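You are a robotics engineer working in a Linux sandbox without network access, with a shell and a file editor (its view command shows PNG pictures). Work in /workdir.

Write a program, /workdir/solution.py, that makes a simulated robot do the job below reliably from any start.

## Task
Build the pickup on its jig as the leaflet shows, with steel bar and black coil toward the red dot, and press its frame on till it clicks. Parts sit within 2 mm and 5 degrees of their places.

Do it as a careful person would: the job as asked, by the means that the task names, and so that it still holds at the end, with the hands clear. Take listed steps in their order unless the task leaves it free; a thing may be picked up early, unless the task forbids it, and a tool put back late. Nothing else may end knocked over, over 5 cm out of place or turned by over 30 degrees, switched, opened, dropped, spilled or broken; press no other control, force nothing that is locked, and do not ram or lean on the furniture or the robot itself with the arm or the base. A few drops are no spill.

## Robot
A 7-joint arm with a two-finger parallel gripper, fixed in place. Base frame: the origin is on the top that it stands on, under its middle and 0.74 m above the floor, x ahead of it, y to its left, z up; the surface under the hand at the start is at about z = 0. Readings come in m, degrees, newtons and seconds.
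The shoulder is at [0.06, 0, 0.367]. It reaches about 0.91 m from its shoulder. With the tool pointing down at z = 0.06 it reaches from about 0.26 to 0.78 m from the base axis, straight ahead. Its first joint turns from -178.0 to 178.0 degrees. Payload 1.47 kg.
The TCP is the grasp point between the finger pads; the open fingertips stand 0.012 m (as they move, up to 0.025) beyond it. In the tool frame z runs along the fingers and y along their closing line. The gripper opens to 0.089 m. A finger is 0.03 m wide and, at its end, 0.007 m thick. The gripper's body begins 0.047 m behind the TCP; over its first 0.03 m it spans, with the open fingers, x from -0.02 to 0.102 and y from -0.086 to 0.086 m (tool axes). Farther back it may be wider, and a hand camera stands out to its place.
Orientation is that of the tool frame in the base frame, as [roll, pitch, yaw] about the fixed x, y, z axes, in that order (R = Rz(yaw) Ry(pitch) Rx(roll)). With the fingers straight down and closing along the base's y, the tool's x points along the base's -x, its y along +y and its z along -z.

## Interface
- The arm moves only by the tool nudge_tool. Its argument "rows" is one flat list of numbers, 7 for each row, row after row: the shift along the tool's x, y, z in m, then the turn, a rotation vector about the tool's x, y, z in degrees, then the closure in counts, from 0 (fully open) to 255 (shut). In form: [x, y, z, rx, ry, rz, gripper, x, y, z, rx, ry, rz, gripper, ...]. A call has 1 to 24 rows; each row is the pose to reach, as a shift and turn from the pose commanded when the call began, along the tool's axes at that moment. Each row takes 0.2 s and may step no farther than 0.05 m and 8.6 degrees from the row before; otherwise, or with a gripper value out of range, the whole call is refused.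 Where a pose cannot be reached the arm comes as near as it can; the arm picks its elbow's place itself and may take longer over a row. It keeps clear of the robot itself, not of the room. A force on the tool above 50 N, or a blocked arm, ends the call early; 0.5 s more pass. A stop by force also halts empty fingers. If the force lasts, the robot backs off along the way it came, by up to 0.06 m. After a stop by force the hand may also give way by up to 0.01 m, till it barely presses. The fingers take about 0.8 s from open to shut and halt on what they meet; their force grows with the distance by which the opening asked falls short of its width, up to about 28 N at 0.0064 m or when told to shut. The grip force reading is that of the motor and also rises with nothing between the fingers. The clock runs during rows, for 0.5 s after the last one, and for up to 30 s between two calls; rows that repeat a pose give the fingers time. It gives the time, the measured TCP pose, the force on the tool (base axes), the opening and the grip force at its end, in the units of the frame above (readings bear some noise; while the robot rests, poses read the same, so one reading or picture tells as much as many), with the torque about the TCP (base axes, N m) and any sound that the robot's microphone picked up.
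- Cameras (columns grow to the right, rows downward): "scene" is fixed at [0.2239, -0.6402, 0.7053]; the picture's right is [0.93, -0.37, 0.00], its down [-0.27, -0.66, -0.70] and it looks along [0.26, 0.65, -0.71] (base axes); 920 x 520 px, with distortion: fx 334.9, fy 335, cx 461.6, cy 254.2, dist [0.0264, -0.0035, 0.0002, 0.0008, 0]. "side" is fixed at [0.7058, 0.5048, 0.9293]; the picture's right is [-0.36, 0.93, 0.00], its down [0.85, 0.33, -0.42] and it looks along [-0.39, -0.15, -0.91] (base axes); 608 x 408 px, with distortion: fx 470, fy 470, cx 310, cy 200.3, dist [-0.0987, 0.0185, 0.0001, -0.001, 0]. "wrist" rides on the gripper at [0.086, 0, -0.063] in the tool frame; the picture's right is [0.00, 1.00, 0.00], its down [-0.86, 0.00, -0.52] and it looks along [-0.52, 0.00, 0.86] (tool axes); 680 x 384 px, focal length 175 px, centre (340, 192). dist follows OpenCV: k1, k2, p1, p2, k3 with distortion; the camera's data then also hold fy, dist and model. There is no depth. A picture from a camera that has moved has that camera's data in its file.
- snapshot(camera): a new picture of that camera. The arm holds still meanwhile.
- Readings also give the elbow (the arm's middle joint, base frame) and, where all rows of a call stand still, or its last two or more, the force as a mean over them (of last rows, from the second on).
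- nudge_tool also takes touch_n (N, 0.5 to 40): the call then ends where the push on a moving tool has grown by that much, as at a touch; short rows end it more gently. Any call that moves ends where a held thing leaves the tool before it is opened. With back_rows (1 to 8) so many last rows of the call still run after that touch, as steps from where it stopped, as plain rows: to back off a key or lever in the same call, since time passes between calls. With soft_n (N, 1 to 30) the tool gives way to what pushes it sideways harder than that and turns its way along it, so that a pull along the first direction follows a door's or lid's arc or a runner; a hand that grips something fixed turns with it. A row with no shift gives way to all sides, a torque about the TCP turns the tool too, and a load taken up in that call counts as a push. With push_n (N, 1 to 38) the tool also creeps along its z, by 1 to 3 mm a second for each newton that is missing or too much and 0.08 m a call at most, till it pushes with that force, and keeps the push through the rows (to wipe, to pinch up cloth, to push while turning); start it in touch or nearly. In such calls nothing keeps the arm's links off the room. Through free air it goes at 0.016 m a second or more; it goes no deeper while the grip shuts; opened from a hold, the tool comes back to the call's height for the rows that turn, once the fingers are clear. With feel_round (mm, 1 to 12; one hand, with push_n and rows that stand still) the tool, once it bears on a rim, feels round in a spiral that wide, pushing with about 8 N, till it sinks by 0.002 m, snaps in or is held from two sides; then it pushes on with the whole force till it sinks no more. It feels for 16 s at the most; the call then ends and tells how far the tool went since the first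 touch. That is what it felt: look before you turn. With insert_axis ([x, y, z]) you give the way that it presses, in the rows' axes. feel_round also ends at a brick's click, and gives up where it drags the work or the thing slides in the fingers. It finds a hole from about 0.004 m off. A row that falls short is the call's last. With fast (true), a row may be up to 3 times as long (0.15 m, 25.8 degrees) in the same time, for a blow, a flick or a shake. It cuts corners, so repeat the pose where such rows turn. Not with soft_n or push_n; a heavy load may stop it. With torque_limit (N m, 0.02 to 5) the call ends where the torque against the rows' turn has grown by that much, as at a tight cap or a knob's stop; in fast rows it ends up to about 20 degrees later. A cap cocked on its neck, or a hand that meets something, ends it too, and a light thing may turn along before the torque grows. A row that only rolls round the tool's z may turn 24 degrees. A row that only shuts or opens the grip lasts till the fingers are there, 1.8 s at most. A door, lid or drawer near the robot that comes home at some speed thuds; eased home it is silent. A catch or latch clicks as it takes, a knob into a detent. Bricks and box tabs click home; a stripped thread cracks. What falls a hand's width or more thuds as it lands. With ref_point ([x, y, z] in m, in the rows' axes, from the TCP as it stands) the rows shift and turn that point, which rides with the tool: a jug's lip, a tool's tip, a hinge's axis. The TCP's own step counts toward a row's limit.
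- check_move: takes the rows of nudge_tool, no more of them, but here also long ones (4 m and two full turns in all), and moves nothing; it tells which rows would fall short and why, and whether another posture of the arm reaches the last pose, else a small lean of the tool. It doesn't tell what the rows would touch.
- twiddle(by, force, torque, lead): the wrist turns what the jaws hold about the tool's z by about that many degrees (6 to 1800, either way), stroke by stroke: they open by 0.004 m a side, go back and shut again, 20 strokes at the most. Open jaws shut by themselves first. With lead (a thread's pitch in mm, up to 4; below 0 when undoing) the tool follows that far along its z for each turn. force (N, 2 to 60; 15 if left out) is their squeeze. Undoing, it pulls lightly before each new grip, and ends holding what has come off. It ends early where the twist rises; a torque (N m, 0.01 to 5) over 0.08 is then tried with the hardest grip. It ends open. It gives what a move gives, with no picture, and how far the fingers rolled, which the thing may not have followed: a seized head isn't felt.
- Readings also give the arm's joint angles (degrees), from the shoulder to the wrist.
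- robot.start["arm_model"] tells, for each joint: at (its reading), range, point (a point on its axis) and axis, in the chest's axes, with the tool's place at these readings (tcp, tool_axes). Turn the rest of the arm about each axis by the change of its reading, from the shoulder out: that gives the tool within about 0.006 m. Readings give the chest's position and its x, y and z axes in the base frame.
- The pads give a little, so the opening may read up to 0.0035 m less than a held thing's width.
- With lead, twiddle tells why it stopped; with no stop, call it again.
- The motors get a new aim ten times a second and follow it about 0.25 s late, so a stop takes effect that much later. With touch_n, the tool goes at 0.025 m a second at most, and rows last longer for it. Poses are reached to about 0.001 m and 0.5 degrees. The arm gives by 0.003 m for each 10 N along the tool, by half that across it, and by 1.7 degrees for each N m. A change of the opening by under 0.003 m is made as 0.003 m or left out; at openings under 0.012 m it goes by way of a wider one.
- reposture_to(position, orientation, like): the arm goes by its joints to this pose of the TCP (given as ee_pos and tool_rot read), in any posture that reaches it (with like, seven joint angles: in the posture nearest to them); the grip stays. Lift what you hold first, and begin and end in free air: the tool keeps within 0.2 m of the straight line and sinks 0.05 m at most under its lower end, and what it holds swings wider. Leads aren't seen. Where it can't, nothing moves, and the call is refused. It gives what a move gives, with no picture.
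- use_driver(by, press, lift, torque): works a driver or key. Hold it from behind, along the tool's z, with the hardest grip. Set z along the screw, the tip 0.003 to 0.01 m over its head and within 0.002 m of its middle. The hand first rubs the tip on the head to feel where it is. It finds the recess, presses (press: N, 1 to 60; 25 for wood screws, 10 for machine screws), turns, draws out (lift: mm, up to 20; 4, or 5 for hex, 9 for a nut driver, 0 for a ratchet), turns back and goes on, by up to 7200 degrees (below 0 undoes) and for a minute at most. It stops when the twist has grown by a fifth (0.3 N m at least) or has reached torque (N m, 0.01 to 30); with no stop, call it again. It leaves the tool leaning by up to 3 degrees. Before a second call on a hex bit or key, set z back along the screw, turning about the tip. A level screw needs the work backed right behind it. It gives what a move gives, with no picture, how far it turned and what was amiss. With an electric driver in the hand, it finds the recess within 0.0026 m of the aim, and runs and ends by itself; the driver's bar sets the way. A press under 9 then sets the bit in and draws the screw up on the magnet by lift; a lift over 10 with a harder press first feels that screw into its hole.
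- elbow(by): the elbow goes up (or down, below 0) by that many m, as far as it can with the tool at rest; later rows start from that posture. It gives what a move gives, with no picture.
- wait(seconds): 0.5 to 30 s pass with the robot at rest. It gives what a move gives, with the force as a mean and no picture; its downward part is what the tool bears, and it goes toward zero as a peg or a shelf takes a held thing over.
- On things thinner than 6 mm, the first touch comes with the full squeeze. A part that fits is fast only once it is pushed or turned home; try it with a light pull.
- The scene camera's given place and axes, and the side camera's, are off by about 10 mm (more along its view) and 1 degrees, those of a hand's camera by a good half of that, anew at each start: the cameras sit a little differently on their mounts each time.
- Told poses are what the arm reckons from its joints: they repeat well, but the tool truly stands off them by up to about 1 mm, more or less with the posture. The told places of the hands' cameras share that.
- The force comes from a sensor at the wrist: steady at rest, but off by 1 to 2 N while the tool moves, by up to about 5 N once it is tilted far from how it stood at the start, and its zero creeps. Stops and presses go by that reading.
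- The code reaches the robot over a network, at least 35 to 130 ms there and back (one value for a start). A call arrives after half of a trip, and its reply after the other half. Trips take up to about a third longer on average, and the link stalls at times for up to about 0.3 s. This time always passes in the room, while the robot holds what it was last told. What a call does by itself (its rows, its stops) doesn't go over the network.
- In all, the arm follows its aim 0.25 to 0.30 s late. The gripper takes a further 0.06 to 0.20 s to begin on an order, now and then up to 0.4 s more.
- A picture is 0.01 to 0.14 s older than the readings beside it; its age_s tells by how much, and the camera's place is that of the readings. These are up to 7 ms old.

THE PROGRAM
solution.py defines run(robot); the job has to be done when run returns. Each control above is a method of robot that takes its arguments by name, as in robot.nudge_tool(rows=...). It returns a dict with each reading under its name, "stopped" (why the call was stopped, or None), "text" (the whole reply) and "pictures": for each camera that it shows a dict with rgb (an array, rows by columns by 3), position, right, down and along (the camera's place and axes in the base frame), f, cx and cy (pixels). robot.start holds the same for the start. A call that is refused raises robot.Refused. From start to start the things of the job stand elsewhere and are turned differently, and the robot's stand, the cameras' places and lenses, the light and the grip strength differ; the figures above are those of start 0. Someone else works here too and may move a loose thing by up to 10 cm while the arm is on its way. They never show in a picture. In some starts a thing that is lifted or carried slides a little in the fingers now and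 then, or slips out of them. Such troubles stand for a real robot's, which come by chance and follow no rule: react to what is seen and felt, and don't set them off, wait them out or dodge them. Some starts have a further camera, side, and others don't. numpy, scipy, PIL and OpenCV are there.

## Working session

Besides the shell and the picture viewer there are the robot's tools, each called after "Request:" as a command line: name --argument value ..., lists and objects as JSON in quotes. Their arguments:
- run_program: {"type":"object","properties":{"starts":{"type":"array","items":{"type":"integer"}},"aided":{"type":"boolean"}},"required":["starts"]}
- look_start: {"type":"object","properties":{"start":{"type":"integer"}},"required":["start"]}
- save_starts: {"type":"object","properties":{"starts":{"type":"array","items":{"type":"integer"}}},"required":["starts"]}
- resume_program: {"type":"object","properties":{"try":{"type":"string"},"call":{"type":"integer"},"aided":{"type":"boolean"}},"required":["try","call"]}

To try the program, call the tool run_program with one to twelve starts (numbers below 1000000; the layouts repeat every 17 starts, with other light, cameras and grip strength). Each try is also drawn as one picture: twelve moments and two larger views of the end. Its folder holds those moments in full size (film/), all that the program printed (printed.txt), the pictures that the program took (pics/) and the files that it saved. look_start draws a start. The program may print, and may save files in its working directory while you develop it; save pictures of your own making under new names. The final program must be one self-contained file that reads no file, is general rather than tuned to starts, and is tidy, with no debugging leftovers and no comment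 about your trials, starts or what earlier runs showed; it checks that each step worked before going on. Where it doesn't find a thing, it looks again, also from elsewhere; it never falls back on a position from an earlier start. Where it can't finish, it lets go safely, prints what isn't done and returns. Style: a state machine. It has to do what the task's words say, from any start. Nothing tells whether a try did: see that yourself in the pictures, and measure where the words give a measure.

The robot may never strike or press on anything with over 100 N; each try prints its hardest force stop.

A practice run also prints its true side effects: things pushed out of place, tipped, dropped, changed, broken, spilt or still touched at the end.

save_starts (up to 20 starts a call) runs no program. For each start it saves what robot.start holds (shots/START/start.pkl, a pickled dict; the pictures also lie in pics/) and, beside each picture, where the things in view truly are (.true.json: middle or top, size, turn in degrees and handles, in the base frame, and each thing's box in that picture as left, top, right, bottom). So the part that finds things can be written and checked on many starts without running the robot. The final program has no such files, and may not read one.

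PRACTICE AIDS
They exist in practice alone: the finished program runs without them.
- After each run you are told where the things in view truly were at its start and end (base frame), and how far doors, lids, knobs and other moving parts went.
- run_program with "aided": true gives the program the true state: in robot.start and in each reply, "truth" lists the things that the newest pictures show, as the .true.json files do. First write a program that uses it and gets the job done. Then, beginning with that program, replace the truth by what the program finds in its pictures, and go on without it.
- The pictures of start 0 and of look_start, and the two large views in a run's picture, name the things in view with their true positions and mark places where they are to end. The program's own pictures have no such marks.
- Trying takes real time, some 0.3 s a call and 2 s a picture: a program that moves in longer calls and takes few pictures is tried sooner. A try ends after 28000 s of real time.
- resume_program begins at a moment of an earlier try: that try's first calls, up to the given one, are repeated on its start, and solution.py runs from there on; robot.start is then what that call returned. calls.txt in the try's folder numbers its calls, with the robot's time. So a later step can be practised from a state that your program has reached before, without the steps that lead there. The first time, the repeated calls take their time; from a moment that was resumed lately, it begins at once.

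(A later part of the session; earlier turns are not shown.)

Request:
run_program --starts '[1,2,5,6,9,11,12,13,14,15,16,17]'

```text
start 1: the program ran to its end; ended at 1401 s after 1046 calls; force stops 0; side effects: none; picture: runs/040_start1/film.png
truly, at the start (base frame, m): brass baseplate middle [0.262, -0.056, 0.014], turned -145.0 degrees; bar magnet middle [0.254, 0.126, 0.003], turned -100.0 degrees; steel keeper bar middle [0.31, 0.163, 0.003], turned -179.0 degrees; maple spacer middle [0.549, 0.181, 0.018], turned 130.0 degrees; black coil middle [0.59, 0.026, 0.007], turned 109.0 degrees; cream coil middle [0.366, -0.003, 0.006], turned 110.0 degrees; walnut face plate middle [0.52, 0.007, 0.018], turned 0.0 degrees; nickel pickup frame middle [0.191, 0.175, 0.028], turned -55.0 degrees; leaflet middle [0.3, 0.367, 0.133], turned -7.0 degrees; copper wire spool middle [-0.08, 0.384, 0.22], turned 0.0 degrees; copper wire spool middle [-0.05, 0.372, 0.052], turned 0.0 degrees
truly, at the end (base frame, m): brass baseplate middle [0.35, 0.098, 0.039], turned -180.0 degrees; bar magnet middle [0.351, 0.098, 0.039], turned 1.0 degrees; steel keeper bar middle [0.351, 0.088, 0.039], turned 0.0 degrees; maple spacer middle [0.35, 0.107, 0.038], turned 0.0 degrees; black coil middle [0.351, 0.088, 0.049], turned 0.0 degrees; cream coil middle [0.351, 0.107, 0.047], turned 0.0 degrees; walnut face plate middle [0.351, 0.098, 0.054], turned 0.0 degrees; nickel pickup frame middle [0.35, 0.098, 0.046], turned 0.0 degrees; leaflet middle [0.3, 0.367, 0.133], turned -7.0 degrees; copper wire spool middle [-0.05, 0.372, 0.052], turned 0.0 degrees
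132.6s Setback in 'relay': DROP baseplate
695.3s Setback in 'take': the black coil has been moved
896.4s Setback in 'approach': DROP face plate
1067.2s Setback in 'approach': DROP face plate
1398.4s The pickup is built and its frame has clicked.
views 158 real 869 cpu 59

start 2: the program ran to its end; ended at 2190 s after 1632 calls; force stops 0; side effects: none; picture: runs/040_start2/film.png
truly, at the start (base frame, m): brass baseplate middle [0.495, -0.053, 0.014], turned -2.0 degrees; bar magnet middle [0.585, -0.055, 0.003], turned -11.0 degrees; steel keeper bar middle [0.414, 0.022, 0.003], turned -130.0 degrees; maple spacer middle [0.718, 0.074, 0.003], turned -86.0 degrees; black coil middle [0.58, 0.151, 0.018], turned 104.0 degrees; cream coil middle [0.324, 0.263, 0.006], turned 2.0 degrees; walnut face plate middle [0.62, 0.007, 0.018], turned 0.0 degrees; nickel pickup frame middle [0.316, 0.147, 0.025], turned 119.0 degrees
truly, at the end (base frame, m): brass baseplate middle [0.45, 0.098, 0.039], turned 0.0 degrees; bar magnet middle [0.451, 0.098, 0.039], turned 0.0 degrees; steel keeper bar middle [0.45, 0.088, 0.039], turned -180.0 degrees; maple spacer middle [0.451, 0.107, 0.038], turned 0.0 degrees; black coil middle [0.45, 0.089, 0.049], turned 0.0 degrees; cream coil middle [0.451, 0.107, 0.047], turned 0.0 degrees; walnut face plate middle [0.451, 0.098, 0.054], turned 0.0 degrees; nickel pickup frame middle [0.45, 0.098, 0.046], turned 0.0 degrees; leaflet middle [0.496, 0.397, 0.133], turned -2.0 degrees
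198.8s Setback in 'approach': stopped in row 6: the held thing left the tool; the commanded pose is now the measured one
958.0s Setback in 'approach': DROP frame
1042.4s Setback in 'loosen': there is no way to take the frame
1168.6s Setback in 'relay': DROP frame
1699.3s Setback in 'insert': DROP frame
2188.4s The pickup is built and its frame has clicked.
views 240 real 1507 cpu 80

start 5: the program ran to its end; ended at 1537 s after 1180 calls; force stops 0; side effects: none; picture: runs/040_start5/film.png
truly, at the start (base frame, m): brass baseplate middle [0.229, -0.092, 0.02], turned 112.0 degrees; bar magnet middle [0.299, -0.008, 0.015], turned -50.0 degrees; steel keeper bar middle [0.437, -0.226, 0.009], turned 13.0 degrees; maple spacer middle [0.574, -0.133, 0.003], turned 151.0 degrees; black coil middle [0.267, -0.244, 0.007], turned -80.0 degrees; cream coil middle [0.183, -0.213, 0.006], turned 117.0 degrees; walnut face plate middle [0.408, -0.327, 0.018], turned -45.0 degrees; nickel pickup frame middle [0.4, -0.006, 0.012], turned -23.0 degrees
truly, at the end (base frame, m): brass baseplate middle [0.352, -0.144, 0.039], turned 135.0 degrees; bar magnet middle [0.353, -0.144, 0.039], turned 135.0 degrees; steel keeper bar middle [0.345, -0.151, 0.039], turned 135.0 degrees; maple spacer middle [0.359, -0.137, 0.038], turned -45.0 degrees; black coil middle [0.345, -0.15, 0.049], turned -45.0 degrees; cream coil middle [0.359, -0.137, 0.047], turned -45.0 degrees; walnut face plate middle [0.352, -0.143, 0.054], turned -45.0 degrees; nickel pickup frame middle [0.352, -0.144, 0.046], turned -45.0 degrees; leaflet middle [0.602, 0.049, 0.133], turned -46.0 degrees; copper wire spool middle [0.263, 0.334, 0.052], turned -45.0 degrees
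175.2s Setback in 'insert': DROP baseplate
296.0s Setback in 'insert': DROP baseplate
479.2s Setback in 'relay': DROP baseplate
1079.1s Setback in 'approach': DROP cream coil
1535.0s The pickup is built and its frame has clicked.
views 170 real 972 cpu 73

start 6: the program ran to its end; ended at 1319 s after 984 calls; force stops 0; side effects: none; picture: runs/040_start6/film.png
truly, at the start (base frame, m): brass baseplate middle [0.273, 0.105, 0.02], turned -170.0 degrees; bar magnet middle [0.531, 0.163, 0.014], turned 17.0 degrees; steel keeper bar middle [0.545, 0.237, 0.019], turned 74.0 degrees; maple spacer middle [0.463, 0.278, 0.003], turned -118.0 degrees; black coil middle [0.658, 0.231, 0.007], turned 161.0 degrees; cream coil middle [0.382, 0.289, 0.006], turned 72.0 degrees; walnut face plate middle [0.57, 0.107, 0.018], turned 0.0 degrees; nickel pickup frame middle [0.462, 0.044, 0.012], turned 95.0 degrees
truly, at the end (base frame, m): brass baseplate middle [0.4, 0.198, 0.039], turned 180.0 degrees; bar magnet middle [0.401, 0.198, 0.039], turned 0.0 degrees; steel keeper bar middle [0.401, 0.188, 0.039], turned -180.0 degrees; maple spacer middle [0.401, 0.207, 0.038], turned 180.0 degrees; black coil middle [0.401, 0.188, 0.049], turned -1.0 degrees; cream coil middle [0.4, 0.207, 0.047], turned 0.0 degrees; walnut face plate middle [0.4, 0.198, 0.054], turned 0.0 degrees; nickel pickup frame middle [0.4, 0.198, 0.046], turned 0.0 degrees; leaflet middle [0.457, 0.455, 0.133], turned 4.0 degrees
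239.2s Setback in 'relay': stopped in row 10: the held thing left the tool; the commanded pose is now the measured one
444.4s Setback in 'relay': stopped in row 17: the held thing left the tool; the commanded pose is now the measured one
572.4s Setback in 'approach': DROP spacer
885.2s Setback in 'relay': DROP cream coil
1317.4s The pickup is built and its frame has clicked.
views 154 real 856 cpu 67

start 9: the program ran to its end; ended at 1553 s after 1155 calls; force stops 0; side effects: none; picture: runs/040_start9/film.png
truly, at the start (base frame, m): brass baseplate middle [0.262, 0.071, 0.017], turned 167.0 degrees; bar magnet middle [0.362, -0.041, 0.003], turned 159.0 degrees; steel keeper bar middle [0.261, 0.189, 0.003], turned -120.0 degrees; maple spacer middle [0.429, 0.249, 0.003], turned -110.0 degrees; black coil middle [0.344, 0.262, 0.007], turned 61.0 degrees; cream coil middle [0.346, 0.062, 0.006], turned 106.0 degrees; walnut face plate middle [0.52, 0.057, 0.018], turned 0.0 degrees; nickel pickup frame middle [0.46, -0.008, 0.012], turned -24.0 degrees; leaflet middle [0.367, 0.437, 0.133], turned 6.0 degrees; copper wire spool middle [-0.08, 0.434, 0.22], turned 0.0 degrees
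truly, at the end (base frame, m): brass baseplate middle [0.35, 0.147, 0.039], turned 0.0 degrees; bar magnet middle [0.351, 0.148, 0.039], turned 180.0 degrees; steel keeper bar middle [0.351, 0.138, 0.039], turned 180.0 degrees; maple spacer middle [0.351, 0.157, 0.038], turned 0.0 degrees; black coil middle [0.351, 0.137, 0.049], turned 0.0 degrees; cream coil middle [0.351, 0.157, 0.047], turned 0.0 degrees; walnut face plate middle [0.351, 0.147, 0.054], turned 0.0 degrees; nickel pickup frame middle [0.35, 0.147, 0.046], turned 0.0 degrees; leaflet middle [0.367, 0.437, 0.133], turned 6.0 degrees; copper wire spool middle [-0.05, 0.422, 0.052], turned 0.0 degrees
491.6s Setback in 'take': the cream coil has been moved
888.9s Setback in 'approach': DROP frame
1066.2s Setback in 'relay': DROP frame
1185.7s Setback in 'relay': DROP frame
1396.8s Setback in 'relay': DROP frame
1550.9s The pickup is built and its frame has clicked.
views 176 real 947 cpu 59

start 11: the program ran to its end; ended at 835 s after 644 calls; force stops 0; side effects: none; picture: runs/040_start11/film.png
truly, at the start (base frame, m): brass baseplate middle [0.408, -0.11, 0.014], turned 163.0 degrees; bar magnet middle [0.585, -0.106, 0.003], turned 130.0 degrees; steel keeper bar middle [0.32, 0.21, 0.003], turned 161.0 degrees; maple spacer middle [0.705, -0.085, 0.003], turned -138.0 degrees; black coil middle [0.47, 0.137, 0.007], turned 83.0 degrees; cream coil middle [0.272, -0.137, 0.006], turned 63.0 degrees; walnut face plate middle [0.62, -0.043, 0.018], turned 0.0 degrees; nickel pickup frame middle [0.383, 0.129, 0.012], turned -167.0 degrees
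truly, at the end (base frame, m): brass baseplate middle [0.45, 0.048, 0.039], turned -180.0 degrees; bar magnet middle [0.451, 0.047, 0.039], turned -179.0 degrees; steel keeper bar middle [0.451, 0.038, 0.039], turned -180.0 degrees; maple spacer middle [0.451, 0.057, 0.038], turned 1.0 degrees; black coil middle [0.451, 0.038, 0.049], turned 0.0 degrees; cream coil middle [0.451, 0.057, 0.047], turned 0.0 degrees; walnut face plate middle [0.451, 0.048, 0.054], turned 0.0 degrees; nickel pickup frame middle [0.45, 0.048, 0.046], turned -180.0 degrees; leaflet middle [0.484, 0.355, 0.133], turned 2.0 degrees
431.1s Setback in 'insert': DROP cream coil
833.6s The pickup is built and its frame has clicked.
views 89 real 617 cpu 32

start 12: the program ran to its end; ended at 2527 s after 1821 calls; force stops 0; side effects: none; picture: runs/040_start12/film.png
truly, at the start (base frame, m): brass baseplate middle [0.404, -0.101, 0.014], turned 61.0 degrees; bar magnet middle [0.444, 0.179, 0.003], turned 71.0 degrees; steel keeper bar middle [0.245, -0.113, 0.003], turned 155.0 degrees; maple spacer middle [0.638, 0.193, 0.003], turned -18.0 degrees; black coil middle [0.62, 0.063, 0.017], turned -173.0 degrees; cream coil middle [0.507, 0.178, 0.006], turned -82.0 degrees; walnut face plate middle [0.57, -0.043, 0.018], turned 0.0 degrees; nickel pickup frame middle [0.239, 0.028, 0.028], turned 13.0 degrees; leaflet middle [0.435, 0.338, 0.133], turned 0.0 degrees; copper wire spool middle [-0.03, 0.334, 0.22], turned 0.0 degrees; copper wire spool middle [0.0, 0.322, 0.052], turned 0.0 degrees
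truly, at the end (base frame, m): brass baseplate middle [0.4, 0.048, 0.039], turned 0.0 degrees; bar magnet middle [0.401, 0.048, 0.039], turned 180.0 degrees; steel keeper bar middle [0.401, 0.038, 0.039], turned 0.0 degrees; maple spacer middle [0.401, 0.057, 0.038], turned 0.0 degrees; black coil middle [0.401, 0.038, 0.049], turned 0.0 degrees; cream coil middle [0.4, 0.057, 0.047], turned 0.0 degrees; walnut face plate middle [0.401, 0.048, 0.054], turned 0.0 degrees; nickel pickup frame middle [0.4, 0.048, 0.046], turned 0.0 degrees; leaflet middle [0.435, 0.338, 0.133], turned 0.0 degrees; copper wire spool middle [0.0, 0.322, 0.052], turned 0.0 degrees
130.3s Setback in 'insert': DROP baseplate
543.0s Setback in 'approach': DROP spacer
802.7s Setback in 'approach': DROP spacer
963.1s Setback in 'relay': DROP spacer
1356.6s Setback in 'relay': stopped in row 8: the held thing left the tool; the commanded pose is now the measured one
1493.8s Setback in 'take': the fingers aren't holding the cream coil
1634.5s Setback in 'take': stopped in row 1: the held thing left the tool; the commanded pose is now the measured one
1776.4s Setback in 'take': the fingers aren't holding the cream coil
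1780.8s Setback in 'recover': stopped in row 3: the held thing left the tool; the commanded pose is now the measured one
2120.2s Setback in 'approach': stopped in row 16: the held thing left the tool; the commanded pose is now the measured one
2525.5s The pickup is built and its frame has clicked.
views 273 real 1442 cpu 120

start 13: the program ran to its end; ended at 2305 s after 1680 calls; force stops 1, the hardest at 50 N; side effects: none; picture: runs/040_start13/film.png
truly, at the start (base frame, m): brass baseplate middle [0.175, -0.294, 0.014], turned 100.0 degrees; bar magnet middle [0.511, -0.192, 0.003], turned 49.0 degrees; steel keeper bar middle [0.186, -0.128, 0.015], turned 9.0 degrees; maple spacer middle [0.426, -0.442, 0.009], turned 36.0 degrees; black coil middle [0.537, -0.376, 0.009], turned 32.0 degrees; cream coil middle [0.322, -0.348, 0.006], turned 117.0 degrees; walnut face plate middle [0.408, -0.398, 0.018], turned -45.0 degrees; nickel pickup frame middle [0.381, -0.045, 0.015], turned -165.0 degrees; leaflet middle [0.606, -0.044, 0.133], turned -46.0 degrees; copper wire spool middle [0.25, 0.293, 0.22], turned -45.0 degrees; copper wire spool middle [0.263, 0.263, 0.052], turned -45.0 degrees
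truly, at the end (base frame, m): brass baseplate middle [0.352, -0.215, 0.039], turned 135.0 degrees; bar magnet middle [0.351, -0.215, 0.039], turned -45.0 degrees; steel keeper bar middle [0.345, -0.222, 0.039], turned 135.0 degrees; maple spacer middle [0.358, -0.209, 0.039], turned 135.0 degrees; black coil middle [0.451, -0.363, 0.015], turned 29.0 degrees; cream coil middle [0.358, -0.209, 0.047], turned -45.0 degrees; walnut face plate middle [0.408, -0.398, 0.018], turned -45.0 degrees; nickel pickup frame middle [0.381, -0.045, 0.015], turned -165.0 degrees; leaflet middle [0.606, -0.044, 0.133], turned -46.0 degrees; copper wire spool middle [0.83, -0.287, 0.052], turned -45.0 degrees
129.8s Setback in 'insert': DROP baseplate
361.5s Setback in 'approach': stopped in row 5: the held thing left the tool; the commanded pose is now the measured one
735.4s Setback in 'relay': stopped in row 6: the held thing left the tool; the commanded pose is now the measured one
1095.0s Setback in 'relay': stopped in row 8: the held thing left the tool; the commanded pose is now the measured one
1229.4s Setback in 'take': the fingers aren't holding the black coil
1360.5s Setback in 'take': the fingers aren't holding the black coil
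1498.3s Setback in 'take': the fingers aren't holding the black coil
1626.7s Setback in 'take': the fingers aren't holding the black coil
1767.6s Setback in 'take': the fingers aren't holding the black coil
1901.4s Setback in 'take': the fingers aren't holding the black coil
2035.4s Setback in 'take': the fingers aren't holding the black coil
2174.5s Setback in 'take': stopped in row 1: the force on the tool passed its limit at 50 N (the readings are from after the stop); the commanded pose is now 
2304.1s Setback in 'take': stopped in row 1: the held thing left the tool; the commanded pose is now the measured one
2304.1s Not done: the black coil isn't in its seat; the face plate isn't in its seat; the frame isn't in its seat; the frame hasn't clicked.
2304.8s Setback in 'finish': stopped in row 1: the held thing left the tool; the commanded pose is now the measured one
views 286 real 1293 cpu 127

start 14: the program ran to its end; ended at 1771 s after 1260 calls; force stops 0; side effects: none; picture: runs/040_start14/film.png
truly, at the start (base frame, m): brass baseplate middle [0.452, -0.112, 0.014], turned 102.0 degrees; bar magnet middle [0.485, 0.301, 0.003], turned 143.0 degrees; steel keeper bar middle [0.475, 0.003, 0.003], turned -130.0 degrees; maple spacer middle [0.721, 0.098, 0.01], turned -120.0 degrees; black coil middle [0.62, 0.132, 0.015], turned 77.0 degrees; cream coil middle [0.375, 0.163, 0.016], turned -166.0 degrees; walnut face plate middle [0.67, 0.057, 0.018], turned 0.0 degrees; nickel pickup frame middle [0.548, 0.0, 0.012], turned 129.0 degrees; leaflet middle [0.466, 0.456, 0.133], turned -2.0 degrees
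truly, at the end (base frame, m): brass baseplate middle [0.5, 0.147, 0.039], turned -180.0 degrees; bar magnet middle [0.501, 0.148, 0.039], turned -180.0 degrees; steel keeper bar middle [0.513, 0.093, 0.004], turned -1.0 degrees; maple spacer middle [0.5, 0.157, 0.039], turned 0.0 degrees; black coil middle [0.62, 0.132, 0.015], turned 77.0 degrees; cream coil middle [0.375, 0.163, 0.016], turned -166.0 degrees; walnut face plate middle [0.67, 0.057, 0.018], turned 0.0 degrees; nickel pickup frame middle [0.548, -0.001, 0.012], turned 129.0 degrees; leaflet middle [0.466, 0.456, 0.133], turned -2.0 degrees
280.4s Setback in 'relay': stopped in row 2: the held thing left the tool; the commanded pose is now the measured one
526.3s Setback in 'insert': DROP steel bar
658.2s Setback in 'inspect': the steel bar isn't where it was
750.0s Setback in 'inspect': the steel bar isn't where it was
861.2s Setback in 'inspect': the steel bar isn't where it was
953.9s Setback in 'inspect': the steel bar isn't where it was
1041.2s Setback in 'loosen': there is no way to take the steel bar
1140.5s Setback in 'inspect': the steel bar isn't where it was
1244.5s Setback in 'inspect': the steel bar isn't where it was
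1386.2s Setback in 'inspect': the steel bar isn't where it was
1561.5s Setback in 'inspect': the steel bar isn't where it was
1662.8s Setback in 'inspect': the steel bar isn't where it was
1768.5s Setback in 'inspect': the steel bar isn't where it was
1768.5s Not done: the steel bar isn't in its seat; the cream coil isn't in its seat; the black coil isn't in its seat; the face plate isn't in its seat; the f
views 247 real 1044 cpu 134

start 15: the program ran to its end; ended at 1425 s after 1092 calls; force stops 0; side effects: none; picture: runs/040_start15/film.png
truly, at the start (base frame, m): brass baseplate middle [0.455, -0.183, 0.014], turned -63.0 degrees; bar magnet middle [0.549, 0.003, 0.005], turned -65.0 degrees; steel keeper bar middle [0.386, 0.16, 0.003], turned 2.0 degrees; maple spacer middle [0.523, -0.086, 0.003], turned -89.0 degrees; black coil middle [0.682, 0.021, 0.007], turned 96.0 degrees; cream coil middle [0.275, 0.088, 0.022], turned 149.0 degrees; walnut face plate middle [0.62, -0.043, 0.018], turned 0.0 degrees; nickel pickup frame middle [0.53, 0.134, 0.015], turned -157.0 degrees; leaflet middle [0.412, 0.3, 0.133], turned 4.0 degrees; copper wire spool middle [0.84, 0.334, 0.052], turned 0.0 degrees; copper wire spool middle [0.02, 0.334, 0.22], turned 0.0 degrees
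truly, at the end (base frame, m): brass baseplate middle [0.45, 0.047, 0.039], turned 0.0 degrees; bar magnet middle [0.451, 0.046, 0.039], turned -180.0 degrees; steel keeper bar middle [0.451, 0.037, 0.039], turned 180.0 degrees; maple spacer middle [0.451, 0.056, 0.038], turned 0.0 degrees; black coil middle [0.451, 0.037, 0.049], turned 0.0 degrees; cream coil middle [0.451, 0.056, 0.047], turned 0.0 degrees; walnut face plate middle [0.45, 0.047, 0.054], turned 0.0 degrees; nickel pickup frame middle [0.45, 0.047, 0.046], turned -180.0 degrees; leaflet middle [0.412, 0.3, 0.133], turned 4.0 degrees
217.2s Setback in 'relay': DROP magnet
533.4s Setback in 'approach': stopped in row 6: the held thing left the tool; the commanded pose is now the measured one
735.5s Setback in 'relay': DROP cream coil
1190.1s Setback in 'insert': DROP face plate
1423.2s The pickup is built and its frame has clicked.
views 154 real 933 cpu 64

start 16: the program ran to its end; ended at 1064 s after 803 calls; force stops 0; side effects: none; picture: runs/040_start16/film.png
truly, at the start (base frame, m): brass baseplate middle [0.387, 0.192, 0.02], turned 86.0 degrees; bar magnet middle [0.467, 0.048, 0.003], turned 86.0 degrees; steel keeper bar middle [0.553, 0.324, 0.003], turned -82.0 degrees; maple spacer middle [0.604, 0.311, 0.003], turned 70.0 degrees; black coil middle [0.636, 0.055, 0.007], turned 148.0 degrees; cream coil middle [0.657, 0.126, 0.009], turned 124.0 degrees; walnut face plate middle [0.721, 0.107, 0.018], turned 0.0 degrees; nickel pickup frame middle [0.381, 0.027, 0.012], turned 144.0 degrees; copper wire spool middle [0.12, 0.484, 0.22], turned 0.0 degrees; copper wire spool middle [0.15, 0.472, 0.052], turned 0.0 degrees; leaflet middle [0.507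, 0.5, 0.133], turned -3.0 degrees; copper wire spool middle [-0.06, 0.472, 0.052], turned 0.0 degrees
truly, at the end (base frame, m): brass baseplate middle [0.55, 0.198, 0.039], turned -180.0 degrees; bar magnet middle [0.551, 0.198, 0.039], turned 180.0 degrees; steel keeper bar middle [0.551, 0.188, 0.039], turned 0.0 degrees; maple spacer middle [0.551, 0.207, 0.038], turned -180.0 degrees; black coil middle [0.551, 0.189, 0.049], turned 0.0 degrees; cream coil middle [0.551, 0.207, 0.047], turned 0.0 degrees; walnut face plate middle [0.551, 0.198, 0.054], turned 0.0 degrees; nickel pickup frame middle [0.55, 0.198, 0.046], turned 180.0 degrees; leaflet middle [0.507, 0.5, 0.133], turned -3.0 degrees
365.7s Setback in 'take': the fingers aren't holding the magnet
906.2s Setback in 'insert': DROP face plate
1062.3s The pickup is built and its frame has clicked.
views 121 real 689 cpu 45

start 17: the program ran to its end; ended at 1010 s after 761 calls; force stops 0; side effects: none; picture: runs/040_start17/film.png
truly, at the start (base frame, m): brass baseplate middle [0.409, 0.29, 0.014], turned 100.0 degrees; bar magnet middle [0.497, 0.4, 0.003], turned -156.0 degrees; steel keeper bar middle [0.144, 0.376, 0.009], turned -47.0 degrees; maple spacer middle [0.219, 0.592, 0.003], turned 49.0 degrees; black coil middle [0.356, 0.641, 0.021], turned -63.0 degrees; cream coil middle [0.151, 0.489, 0.006], turned -72.0 degrees; walnut face plate middle [0.504, 0.514, 0.018], turned 45.0 degrees; nickel pickup frame middle [0.233, 0.324, 0.028], turned 45.0 degrees
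truly, at the end (base frame, m): brass baseplate middle [0.321, 0.458, 0.039], turned 45.0 degrees; bar magnet middle [0.32, 0.458, 0.039], turned -135.0 degrees; steel keeper bar middle [0.327, 0.452, 0.039], turned -135.0 degrees; maple spacer middle [0.314, 0.464, 0.038], turned -135.0 degrees; black coil middle [0.328, 0.451, 0.049], turned 45.0 degrees; cream coil middle [0.314, 0.465, 0.047], turned 45.0 degrees; walnut face plate middle [0.321, 0.458, 0.054], turned 45.0 degrees; nickel pickup frame middle [0.321, 0.458, 0.046], turned 45.0 degrees; leaflet middle [0.118, 0.67, 0.133], turned 46.0 degrees
538.0s Setback in 'relay': the fingers aren't holding the black coil
812.8s Setback in 'insert': DROP face plate
1008.9s The pickup is built and its frame has clicked.
views 111 real 701 cpu 39
```

```bash
cd /workdir
cut -c1-200 runs/040_start13/log.txt | sed -n '/^\[1095/,$p' | grep -v -E "unw|recover|presence|survey|found" | head -90
```

```text
[1169.0s c865 v136] inspect black coil q [ -38   24  -13  113    8   43 -102]
   examine 0.36 [176.3 -39.1  16.3 -93.7   0.   64.5]
   plan black coil (array([  25. , -135. ,    5.6,  -37.2,    0. ,  -90. ]), np.float64(64.6), 4.5, array([ -0. , -25.4,   7.4, -90. , -90. ,   0. ]), 'tilt', 4)
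[1205.3s c888 v141] take black coil q [-40  35  -2 113   3  32 -45]
   share [62]
   gap 56.4 [0.5 0.3 3.1]
!! Setback in 'take': the fingers aren't holding the black coil
[1292.5s c956 v154] inspect black coil q [ -16   29  -38  113   24   46 -113]
   examine 0.39 [176.2 -40.   16.4 -93.   -0.4  64.4]
   plan black coil (array([  25. , -135. ,    5.6,  -37.2,    0. ,  -90. ]), np.float64(64.6), 4.5, array([ -0. , -25.4,   7.4, -90. , -90. ,   0. ]), 'tilt', 3)
[1333.9s c982 v159] take black coil q [-67  38  25 112 -27  36 -24]
   share [61]
   gap 56.0 [-0.1  0.7  2.5]
!! Setback in 'take': the fingers aren't holding the black coil
[1434.5s c1059 v172] inspect black coil q [ -38   24  -13  114    8   43 -101]
   examine 0.38 [177.5 -39.2  16.1 -93.3   0.1  65.2]
   plan black coil (array([  25. , -135. ,    5.6,  -37.2,    0. ,  -90. ]), np.float64(64.6), 4.5, array([ -0. , -25.4,   7.4, -90. , -90. ,   0. ]), 'tilt', 3)
[1473.0s c1084 v177] take black coil q [-40  35  -3 113   3  32 -44]
   share [59]
   gap 55.6 [-0.1  1.2  3. ]
!! Setback in 'take': the fingers aren't holding the black coil
[1561.3s c1150 v190] inspect black coil q [ -16   29  -38  113   24   46 -113]
   examine 0.39 [178.2 -39.   16.2 -93.2   0.3  66.6]
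   plan black coil (array([  25. , -135. ,    5.6,  -37.2,    0. ,  -90. ]), np.float64(64.6), 4.5, array([ -0. , -25.4,   7.4, -90. , -90. ,   0. ]), 'tilt', 3)
[1601.9s c1175 v195] take black coil q [-66  38  24 112 -26  35 -25]
   share [58]
   gap 53.2 [-0.2  1.1  5.3]
!! Setback in 'take': the fingers aren't holding the black coil
[1697.3s c1248 v208] inspect black coil q [  -8   33  -47  112   32   49 -118]
   examine 0.37 [178.4 -39.1  16.1 -93.1  -1.   67.3]
   plan black coil (array([  25. , -135. ,    5.6,  -37.2,    0. , -135. ]), np.float64(64.6), 4.5, array([  -0. ,  -28.1,    3.1, -180. ,  -78. ,   90. ]), 'tilt', 15)
[1740.0s c1274 v213] take black coil q [-66  39  25 111 -27  36 -24]
   share [60]
   gap 56.4 [0.1 1.5 1.6]
!! Setback in 'take': the fingers aren't holding the black coil
[1845.6s c1352 v226] inspect black coil q [ -39   24  -13  114    8   43 -101]
   examine 0.38 [179.5 -38.4  15.6 -93.2  -1.   68.7]
   plan black coil (array([  25. , -135. ,    5.6,  -37.2,    0. , -135. ]), np.float64(64.6), 4.5, array([  -0. ,  -28.1,    3.1, -180. ,  -78. ,   90. ]), 'tilt', 15)
[1882.9s c1376 v231] take black coil q [-40  35  -3 112   3  33 -44]
   share [58]
   gap 56.8 [-0.7  0.7  2.6]
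!! Setback in 'take': the fingers aren't holding the black coil
[1965.7s c1438 v244] inspect black coil q [ -13   30  -42  113   27   47 -114]
   examine 0.36 [179.9 -37.8  15.7 -93.4  -1.2  69.7]
   plan black coil (array([  25. , -135. ,    5.6,  -37.2,    0. , -135. ]), np.float64(64.6), 4.5, array([  -0. ,  -28.1,    3.1, -180. ,  -78. ,   90. ]), 'tilt', 15)
[2007.5s c1464 v249] take black coil q [-66  39  25 111 -26  36 -25]
   share [61]
   gap 56.4 [-0.3  0.8  3.6]
!! Setback in 'take': the fingers aren't holding the black coil
[2112.4s c1543 v262] inspect black coil q [ -38   24  -13  114    8   43 -102]
   examine 0.39 [169.9 -33.3  15.6  91.5  -1.1  71.6]
   plan black coil (array([  25. , -135. ,    5.6,   37.2,    0. ,   90. ]), np.float64(64.6), 4.5, array([  0. ,  25.4,   7.4,  90. , -90. ,   0. ]), 'tilt', 0)
[2150.4s c1567 v267] take black coil q [-41  36  -1 112   1  33 -42]
   share [51]
   stop stopped in row 1: the force on the tool passed its limit at  [ 451.  -365.8   41.7] [0.1 0.6 1.6]
!! Setback in 'take': stopped in row 1: the force on the tool passed its limit at 50 N (the readings are from after the stop); the commanded pose is now the measured one
[2239.4s c1637 v280] inspect black coil q [ -41   24  -11  114    7   43 -101]
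   examine 0.39 [180.7 -37.5  16.1 -92.8  -0.9  71.7]
   plan black coil (array([  25. , -135. ,    5.6,  -37.2,    0. ,    0. ]), np.float64(64.6), 4.5, array([  0. , -29.7,   5.2, 180. ,  66. , -90. ]), 'tilt', 27)
[2278.2s c1662 v285] take black coil q [-41  36  -1 112   2  33 -44]
   share [61]
   stop stopped in row 1: the held thing left the tool; the commande [ 448.9 -361.8   46.8] [-0.3  0.1  0.1]
!! Setback in 'take': stopped in row 1: the held thing left the tool; the commanded pose is now the measured one
[2304.1s c1679 v286] finish black coil q [-24  41 -13 131  15 -16  17]
!! Not done: the black coil isn't in its seat; the face plate isn't in its seat; the frame isn't in its seat; the frame hasn't clicked.
   stop stopped in row 1: the held thing left the tool; the commande [ 448.3 -362.    60.7] [-0.4  0.2 -0.4]
!! Setback in 'finish': stopped in row 1: the held thing left the tool; the commanded pose is now the measured one
```

```bash
cd /workdir && cut -c1-200 runs/040_start12/log.txt | sed -n '/^\[1356/,/^\[2120/p' | grep -v -E "unw|recover|presence|survey|found" | head -60; echo; cut -c1-130 runs/040_start14/log.txt | sed -n '/DROP steel/,$p' | grep -E "found|faint|examine|plan|drag|inspect steel|FORCED" | head -50
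```

```text
[1424.5s c1018 v153] inspect cream coil q [   0   21   -7  118    4   41 -100]
   examine 0.38 [  96.4   36.5    9.7   93.6    0.1 -101.1]
   plan cream coil (array([  50. , -135. ,    5.7,   38. ,    0. ,  180. ]), np.float64(64.6), 4.5, array([ -0. ,  29.7,   3.5, 180. ,  66. ,  90. ]), 'tilt', 24)
[1466.7s c1042 v158] take cream coil q [ 12  23   0 134   0  22 -48]
   share [76]
   gap 55.7 [-1.  -0.2  5. ]
!! Setback in 'take': the fingers aren't holding the cream coil
[1569.9s c1120 v171] inspect cream coil q [   0   21   -7  118    4   41 -100]
   examine 0.39 [  97.5   36.5    9.7   93.8    0.2 -101. ]
   plan cream coil (array([  50. , -135. ,    5.7,   38. ,    0. ,  180. ]), np.float64(64.6), 4.5, array([ -0. ,  29.7,   3.5, 180. ,  66. ,  90. ]), 'tilt', 24)
[1608.8s c1143 v176] take cream coil q [ 12  23   0 134  -1  23 -47]
   share [71]
   stop stopped in row 1: the held thing left the tool; the commande [493.8  85.1  42.7] [-0.4 -0.6  1. ]
!! Setback in 'take': stopped in row 1: the held thing left the tool; the commanded pose is now the measured one
[1710.9s c1220 v189] inspect cream coil q [  0  21  -7 118   3  41 -99]
   examine 0.39 [  99.    36.9    9.6   93.9    0.1 -100.8]
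   plan cream coil (array([  50. , -135. ,    5.7,   38. ,    0. ,  180. ]), np.float64(64.6), 4.5, array([ -0. ,  29.7,   3.5, 180. ,  66. ,  90. ]), 'tilt', 24)
[1751.3s c1244 v194] take cream coil q [ 12  24   0 134   0  23 -48]
   share [72]
   gap 53.8 [-1.9 -1.6  8.2]
!! Setback in 'take': the fingers aren't holding the cream coil
   stop stopped in row 3: the held thing left the tool; the commande [495.3  85.6  64. ] [-0.1 -0.6  0.5]
[1851.7s c1322 v207] inspect cream coil q [  40   32  -51  116   33   48 -120]
   examine 0.38 [ 101.8   37.1    9.8   93.8   -0.1 -100.5]
   plan cream coil (array([  50. , -135. ,    5.7,   38. ,    0. ,  180. ]), np.float64(64.6), 4.5, array([ -0. ,  23.5,   6.4, 180. ,  66. ,  90. ]), 'tilt', 24)
[1894.8s c1347 v212] take cream coil q [ 19  24  -6 133   6  23 -52]
   share [72]
   gap 63.7 [-1.  -1.4  4.1]
[1914.8s c1359 v213] relay cream coil q [ 36  33 -15 147  16 -20  18]
   stop stopped in row 12: the force on the tool changed by as much  [ 450.7 -103.2   26.2] [ 0.4 -0.3  0.7]
[1927.7s c1365 v213] inspect cream coil q [-53  32  27 131  18  35  46]
   examine 0.82 [  50.  -130.2    0.1    0.4   -0.2 -179.9]
   plan cream coil (True, 64, 4.0, array([ -0. ,   7. ,  22.3, 180. ,   0. ,  90. ]), 'tilt', 0)
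[1943.0s c1377 v216] take cream coil q [-60  25  39 140 -40  25 -67]
   share [96]
   gap 63.7 [ 0.3 -0.7  1.5]
[1968.7s c1395 v217] approach cream coil q [-25  26   9 141 -17  13  89]
[1976.0s c1399 v218] insert cream coil q [-61  20  53 152 -49  22 -53]
   in hand 1.46 [-0.2  0.1  0.1] [-0.5  0.1  0.1] base [ 0.2  0.4 -0.2]
   stop stopped in row 11: the force on the tool changed by as much  [400.   64.1  64.7] [ 0.1 -0.6  1.8]
   insert [-0.2  0.3  0.2] [ 0.1 -0.6  1.8] 63.7
[1999.4s c1419 v219] check cream coil q [-56  19  59 152 -42  24 -49]
   seated? cream coil True [-0.  -0.3 -0.5  0.1 -0.1  0.1]
[2013.4s c1429 v221] inspect black coil q [  1   6  -1 158   0  16 -81]
   examine 0.71 [ 218.    15.9    9.3   -3.   -16.6 -173.6]
   plan black coil (array([  50., -135.,    0.,    0.,    0.,  180.]), 18.4, 4.5, array([ -0. ,  -0. ,  26.7, 180. ,   0. , 180. ]), 'tilt', 17)
[2030.0s c1441 v224] take black coil q [ 38  46 -33 102  35  43  87]
   share [80]
   gap 17.9 [ 0.4 -0.6  1. ]
[2058.4s c1460 v225] relay black coil q [ 14  56 -12  78  14  64  -8]
   stop stopped in row 11: the force on the tool changed by as much  [450.5 -87.6  27.6] [ 0.  -0.2  1.5]
[2070.7s c1467 v225] inspect black coil q [  5  23 -14 142  20  16 -28]
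   examine 0.74 [  50.4 -135.    -0.3   -1.4   -0.2  180. ]
   plan black coil (True, 64, 4.0, array([ -0. ,  -7.5,  22.3, 180. ,   0. ,  90. ]), 'tilt', 0)
[2084.8s c1479 v228] take black coil q [ -14   21    0  138    0   20 -154]
   share [75]
   gap 63.7 [ 0.1 -0.4  0.4]
[2116.5s c1501 v229] approach black coil q [ 23  31 -27 139  46  19  44]
   stop stopped in row 16: the held thing left the tool; the command [418.7 -45.2  79.1] [ 0.4 -0.4  0.6]
!! Setback in 'approach': stopped in row 16: the held thing left the tool; the commanded pose is now the measured one

   found steel bar:[0, -35, 20, -2, 0, 179] cream coil:[-127, 17, 10, -6, -18, -166] black coil:[131, 3, 16, 87, 2, -100] face pla
[594.7s c462 v72] inspect steel bar q [  8  37  -6  91   4  52 -89]
   examine 0.61 [ -0.  -35.1  20.1  -3.3  -0.1 178.9]
   FORCED no plan
   drag (array([   0. ,    0. ,   31.7,  180. ,    0. , -180. ]), array([ 22.5, -39. ,   0. ]))
     dragged [ -0.6   0.6 -11.9] [0.  0.  0.1]
[643.6s c489 v75] inspect steel bar q [ 29  30 -19 127  21  26  -6]
   examine 0.07 [ 12.7 -50.7   3.8  92.5   0.4  -1.6]
   found steel bar:[12, -56, 2, 24, 1, 179] cream coil:[-127, 15, 11, 0, -19, -166] black coil:[127, -17, 16, 91, 1, -103] face pl
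[728.4s c556 v90] inspect steel bar q [  8  37  -5  91   4  52 -89]
   examine 0.08 [ 12.4 -50.2   4.8 104.2   1.6  -1. ]
   found steel bar:[12, -58, 5, 100, 0, 179] cream coil:[-127, 16, 11, -4, -18, -166] black coil:[127, -16, 15, 88, 1, -103] face 
[818.1s c620 v105] inspect steel bar q [  27   42  -30   90   24   55 -101]
   examine 0.08 [ 12.3 -57.    3.5  86.7  -0.1 178.7]
   found steel bar:[58, -455, 1, -19, 1, -176] cream coil:[-128, 17, 11, -11, -19, -166] black coil:[127, -17, 15, 89, 1, -102] fa
[922.0s c693 v122] inspect steel bar q [  30   42  -33   90   26   55 -102]
   examine 0.01 [ -20.1 -466.6    7.4   81.5    6.4   -2. ]
   found steel bar:[-211, -453, 1, -18, -1, -178] cream coil:[-127, 16, 10, -1, -18, -166] black coil:[116, -14, 15, 90, 0, 76] fa
[1016.5s c757 v137] inspect steel bar q [  31   43  -36   90   28   56 -103]
   examine 0.32 [-207.9 -469.9   -2.3   92.9   -0.4   -0.2]
   plan steel bar None
   drag None
   found steel bar:[94, -454, 1, -19, 1, -176] cream coil:[-127, 15, 10, 0, -19, -166] black coil:[127, -16, 15, 89, 0, -102] face
[1116.6s c826 v152] inspect steel bar q [ 10  37  -7  91   5  52 -89]
   examine 0.12 [ 105.  -467.1    5.4   81.7   -0.2   -0.1]
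   found steel bar:[22, -454, 1, -19, 0, -180] cream coil:[-127, 15, 11, 1, -19, -166] black coil:[115, -13, 15, 90, 0, 77] face p
[1212.0s c893 v167] inspect steel bar q [  27   41  -30   91   24   54 -100]
   examine -0.06 [  35.8 -473.2    8.5  100.6   -4.    -0.8]
   found steel bar:[117, -16, 19, 96, 16, 82] cream coil:[-127, 16, 11, -5, -19, -166] black coil:None face plate:[169, -90, 17, 1
   found steel bar:[-73, -456, 0, -18, 0, 179] cream coil:[-127, 15, 11, 0, -19, -166] black coil:[127, -17, 16, 92, 0, -103] face
[1360.5s c991 v190] inspect steel bar q [  6  58 -14  56  13  68 -47]
   examine 0.19 [-182.8 -469.9   -1.    90.1    2.2    0.8]
   found steel bar:[12, -52, 4, 80, -1, -1] cream coil:[-127, 16, 10, -3, -18, -166] black coil:[127, -17, 16, 94, 2, -103] face p
[1460.5s c1060 v205] inspect steel bar q [  8  37  -5  91   4  52 -89]
   examine 0.12 [ 12.5 -51.    3.6  89.5  -0.3  -1.6]
   plan steel bar None
   drag (array([ 0.1, 29.4, 11.2, 90.5,  0. , -0.3]), array([ 34.4, -29. ,   0. ]))
     dragged [ -0.6   0.3 -11.8] [-3.9  1.5  6.9]
[1532.8s c1101 v210] inspect steel bar q [ 26  35 -18 122  23  27  -8]
   examine -0.58 [ 47.3 -80.1   3.6  88.2   0.3  -0.9]
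   found steel bar:[-211, -453, 1, -18, 0, -179] cream coil:[-127, 16, 11, -1, -18, -166] black coil:[127, -17, 16, 89, 0, -104] f
[1632.7s c1173 v227] inspect steel bar q [  27   41  -30   90   23   55 -100]
   examine 0.12 [-239.  -466.3    6.9   81.1   -6.7    2.3]
   found steel bar:[12, -57, 7, 100, -4, 178] cream coil:[-127, 16, 11, -3, -19, -165] black coil:[127, -17, 15, 90, 0, -103] face
[1726.3s c1236 v242] inspect steel bar q [  31   43  -35   90   28   56 -103]
   examine -0.03 [ 12.2 -57.    4.7  88.   -2.7 178.1]
```

```bash
cd /workdir && ls && wc -l src/*.py
```

```text
ba.py
bak
benches.pkl
build.py
cal.pkl
cal4.pkl
collect.py
crop.py
dev.py
ev1.py
ev2.py
ev3.py
ev4.py
ev5.py
ev6.py
ev7.pkl
ev7.py
ev8.py
ev8.txt
ev9.pkl
ev9.py
exp
fitjig.py
fitparts.py
gal.py
geo.py
gt.pkl
jigfit.pkl
jigfit2.pkl
lib0.py
mont.py
partfit.pkl
pics
rectleaf.py
runs
shots
solution.py
src
start0
t1.py
t10.py
t11.py
t12.py
t13.py
t14.py
t15.py
t2.py
t3.py
t4.py
t5.py
t6.py
t7.py
t8.py
t9.py
tab.py
v
  130 src/a_geometry.py
  206 src/b_shapes.py
  156 src/c_vision.py
  449 src/d_search.py
  200 src/e_hand.py
  370 src/f_plan.py
  403 src/g_build.py
 1914 total
```

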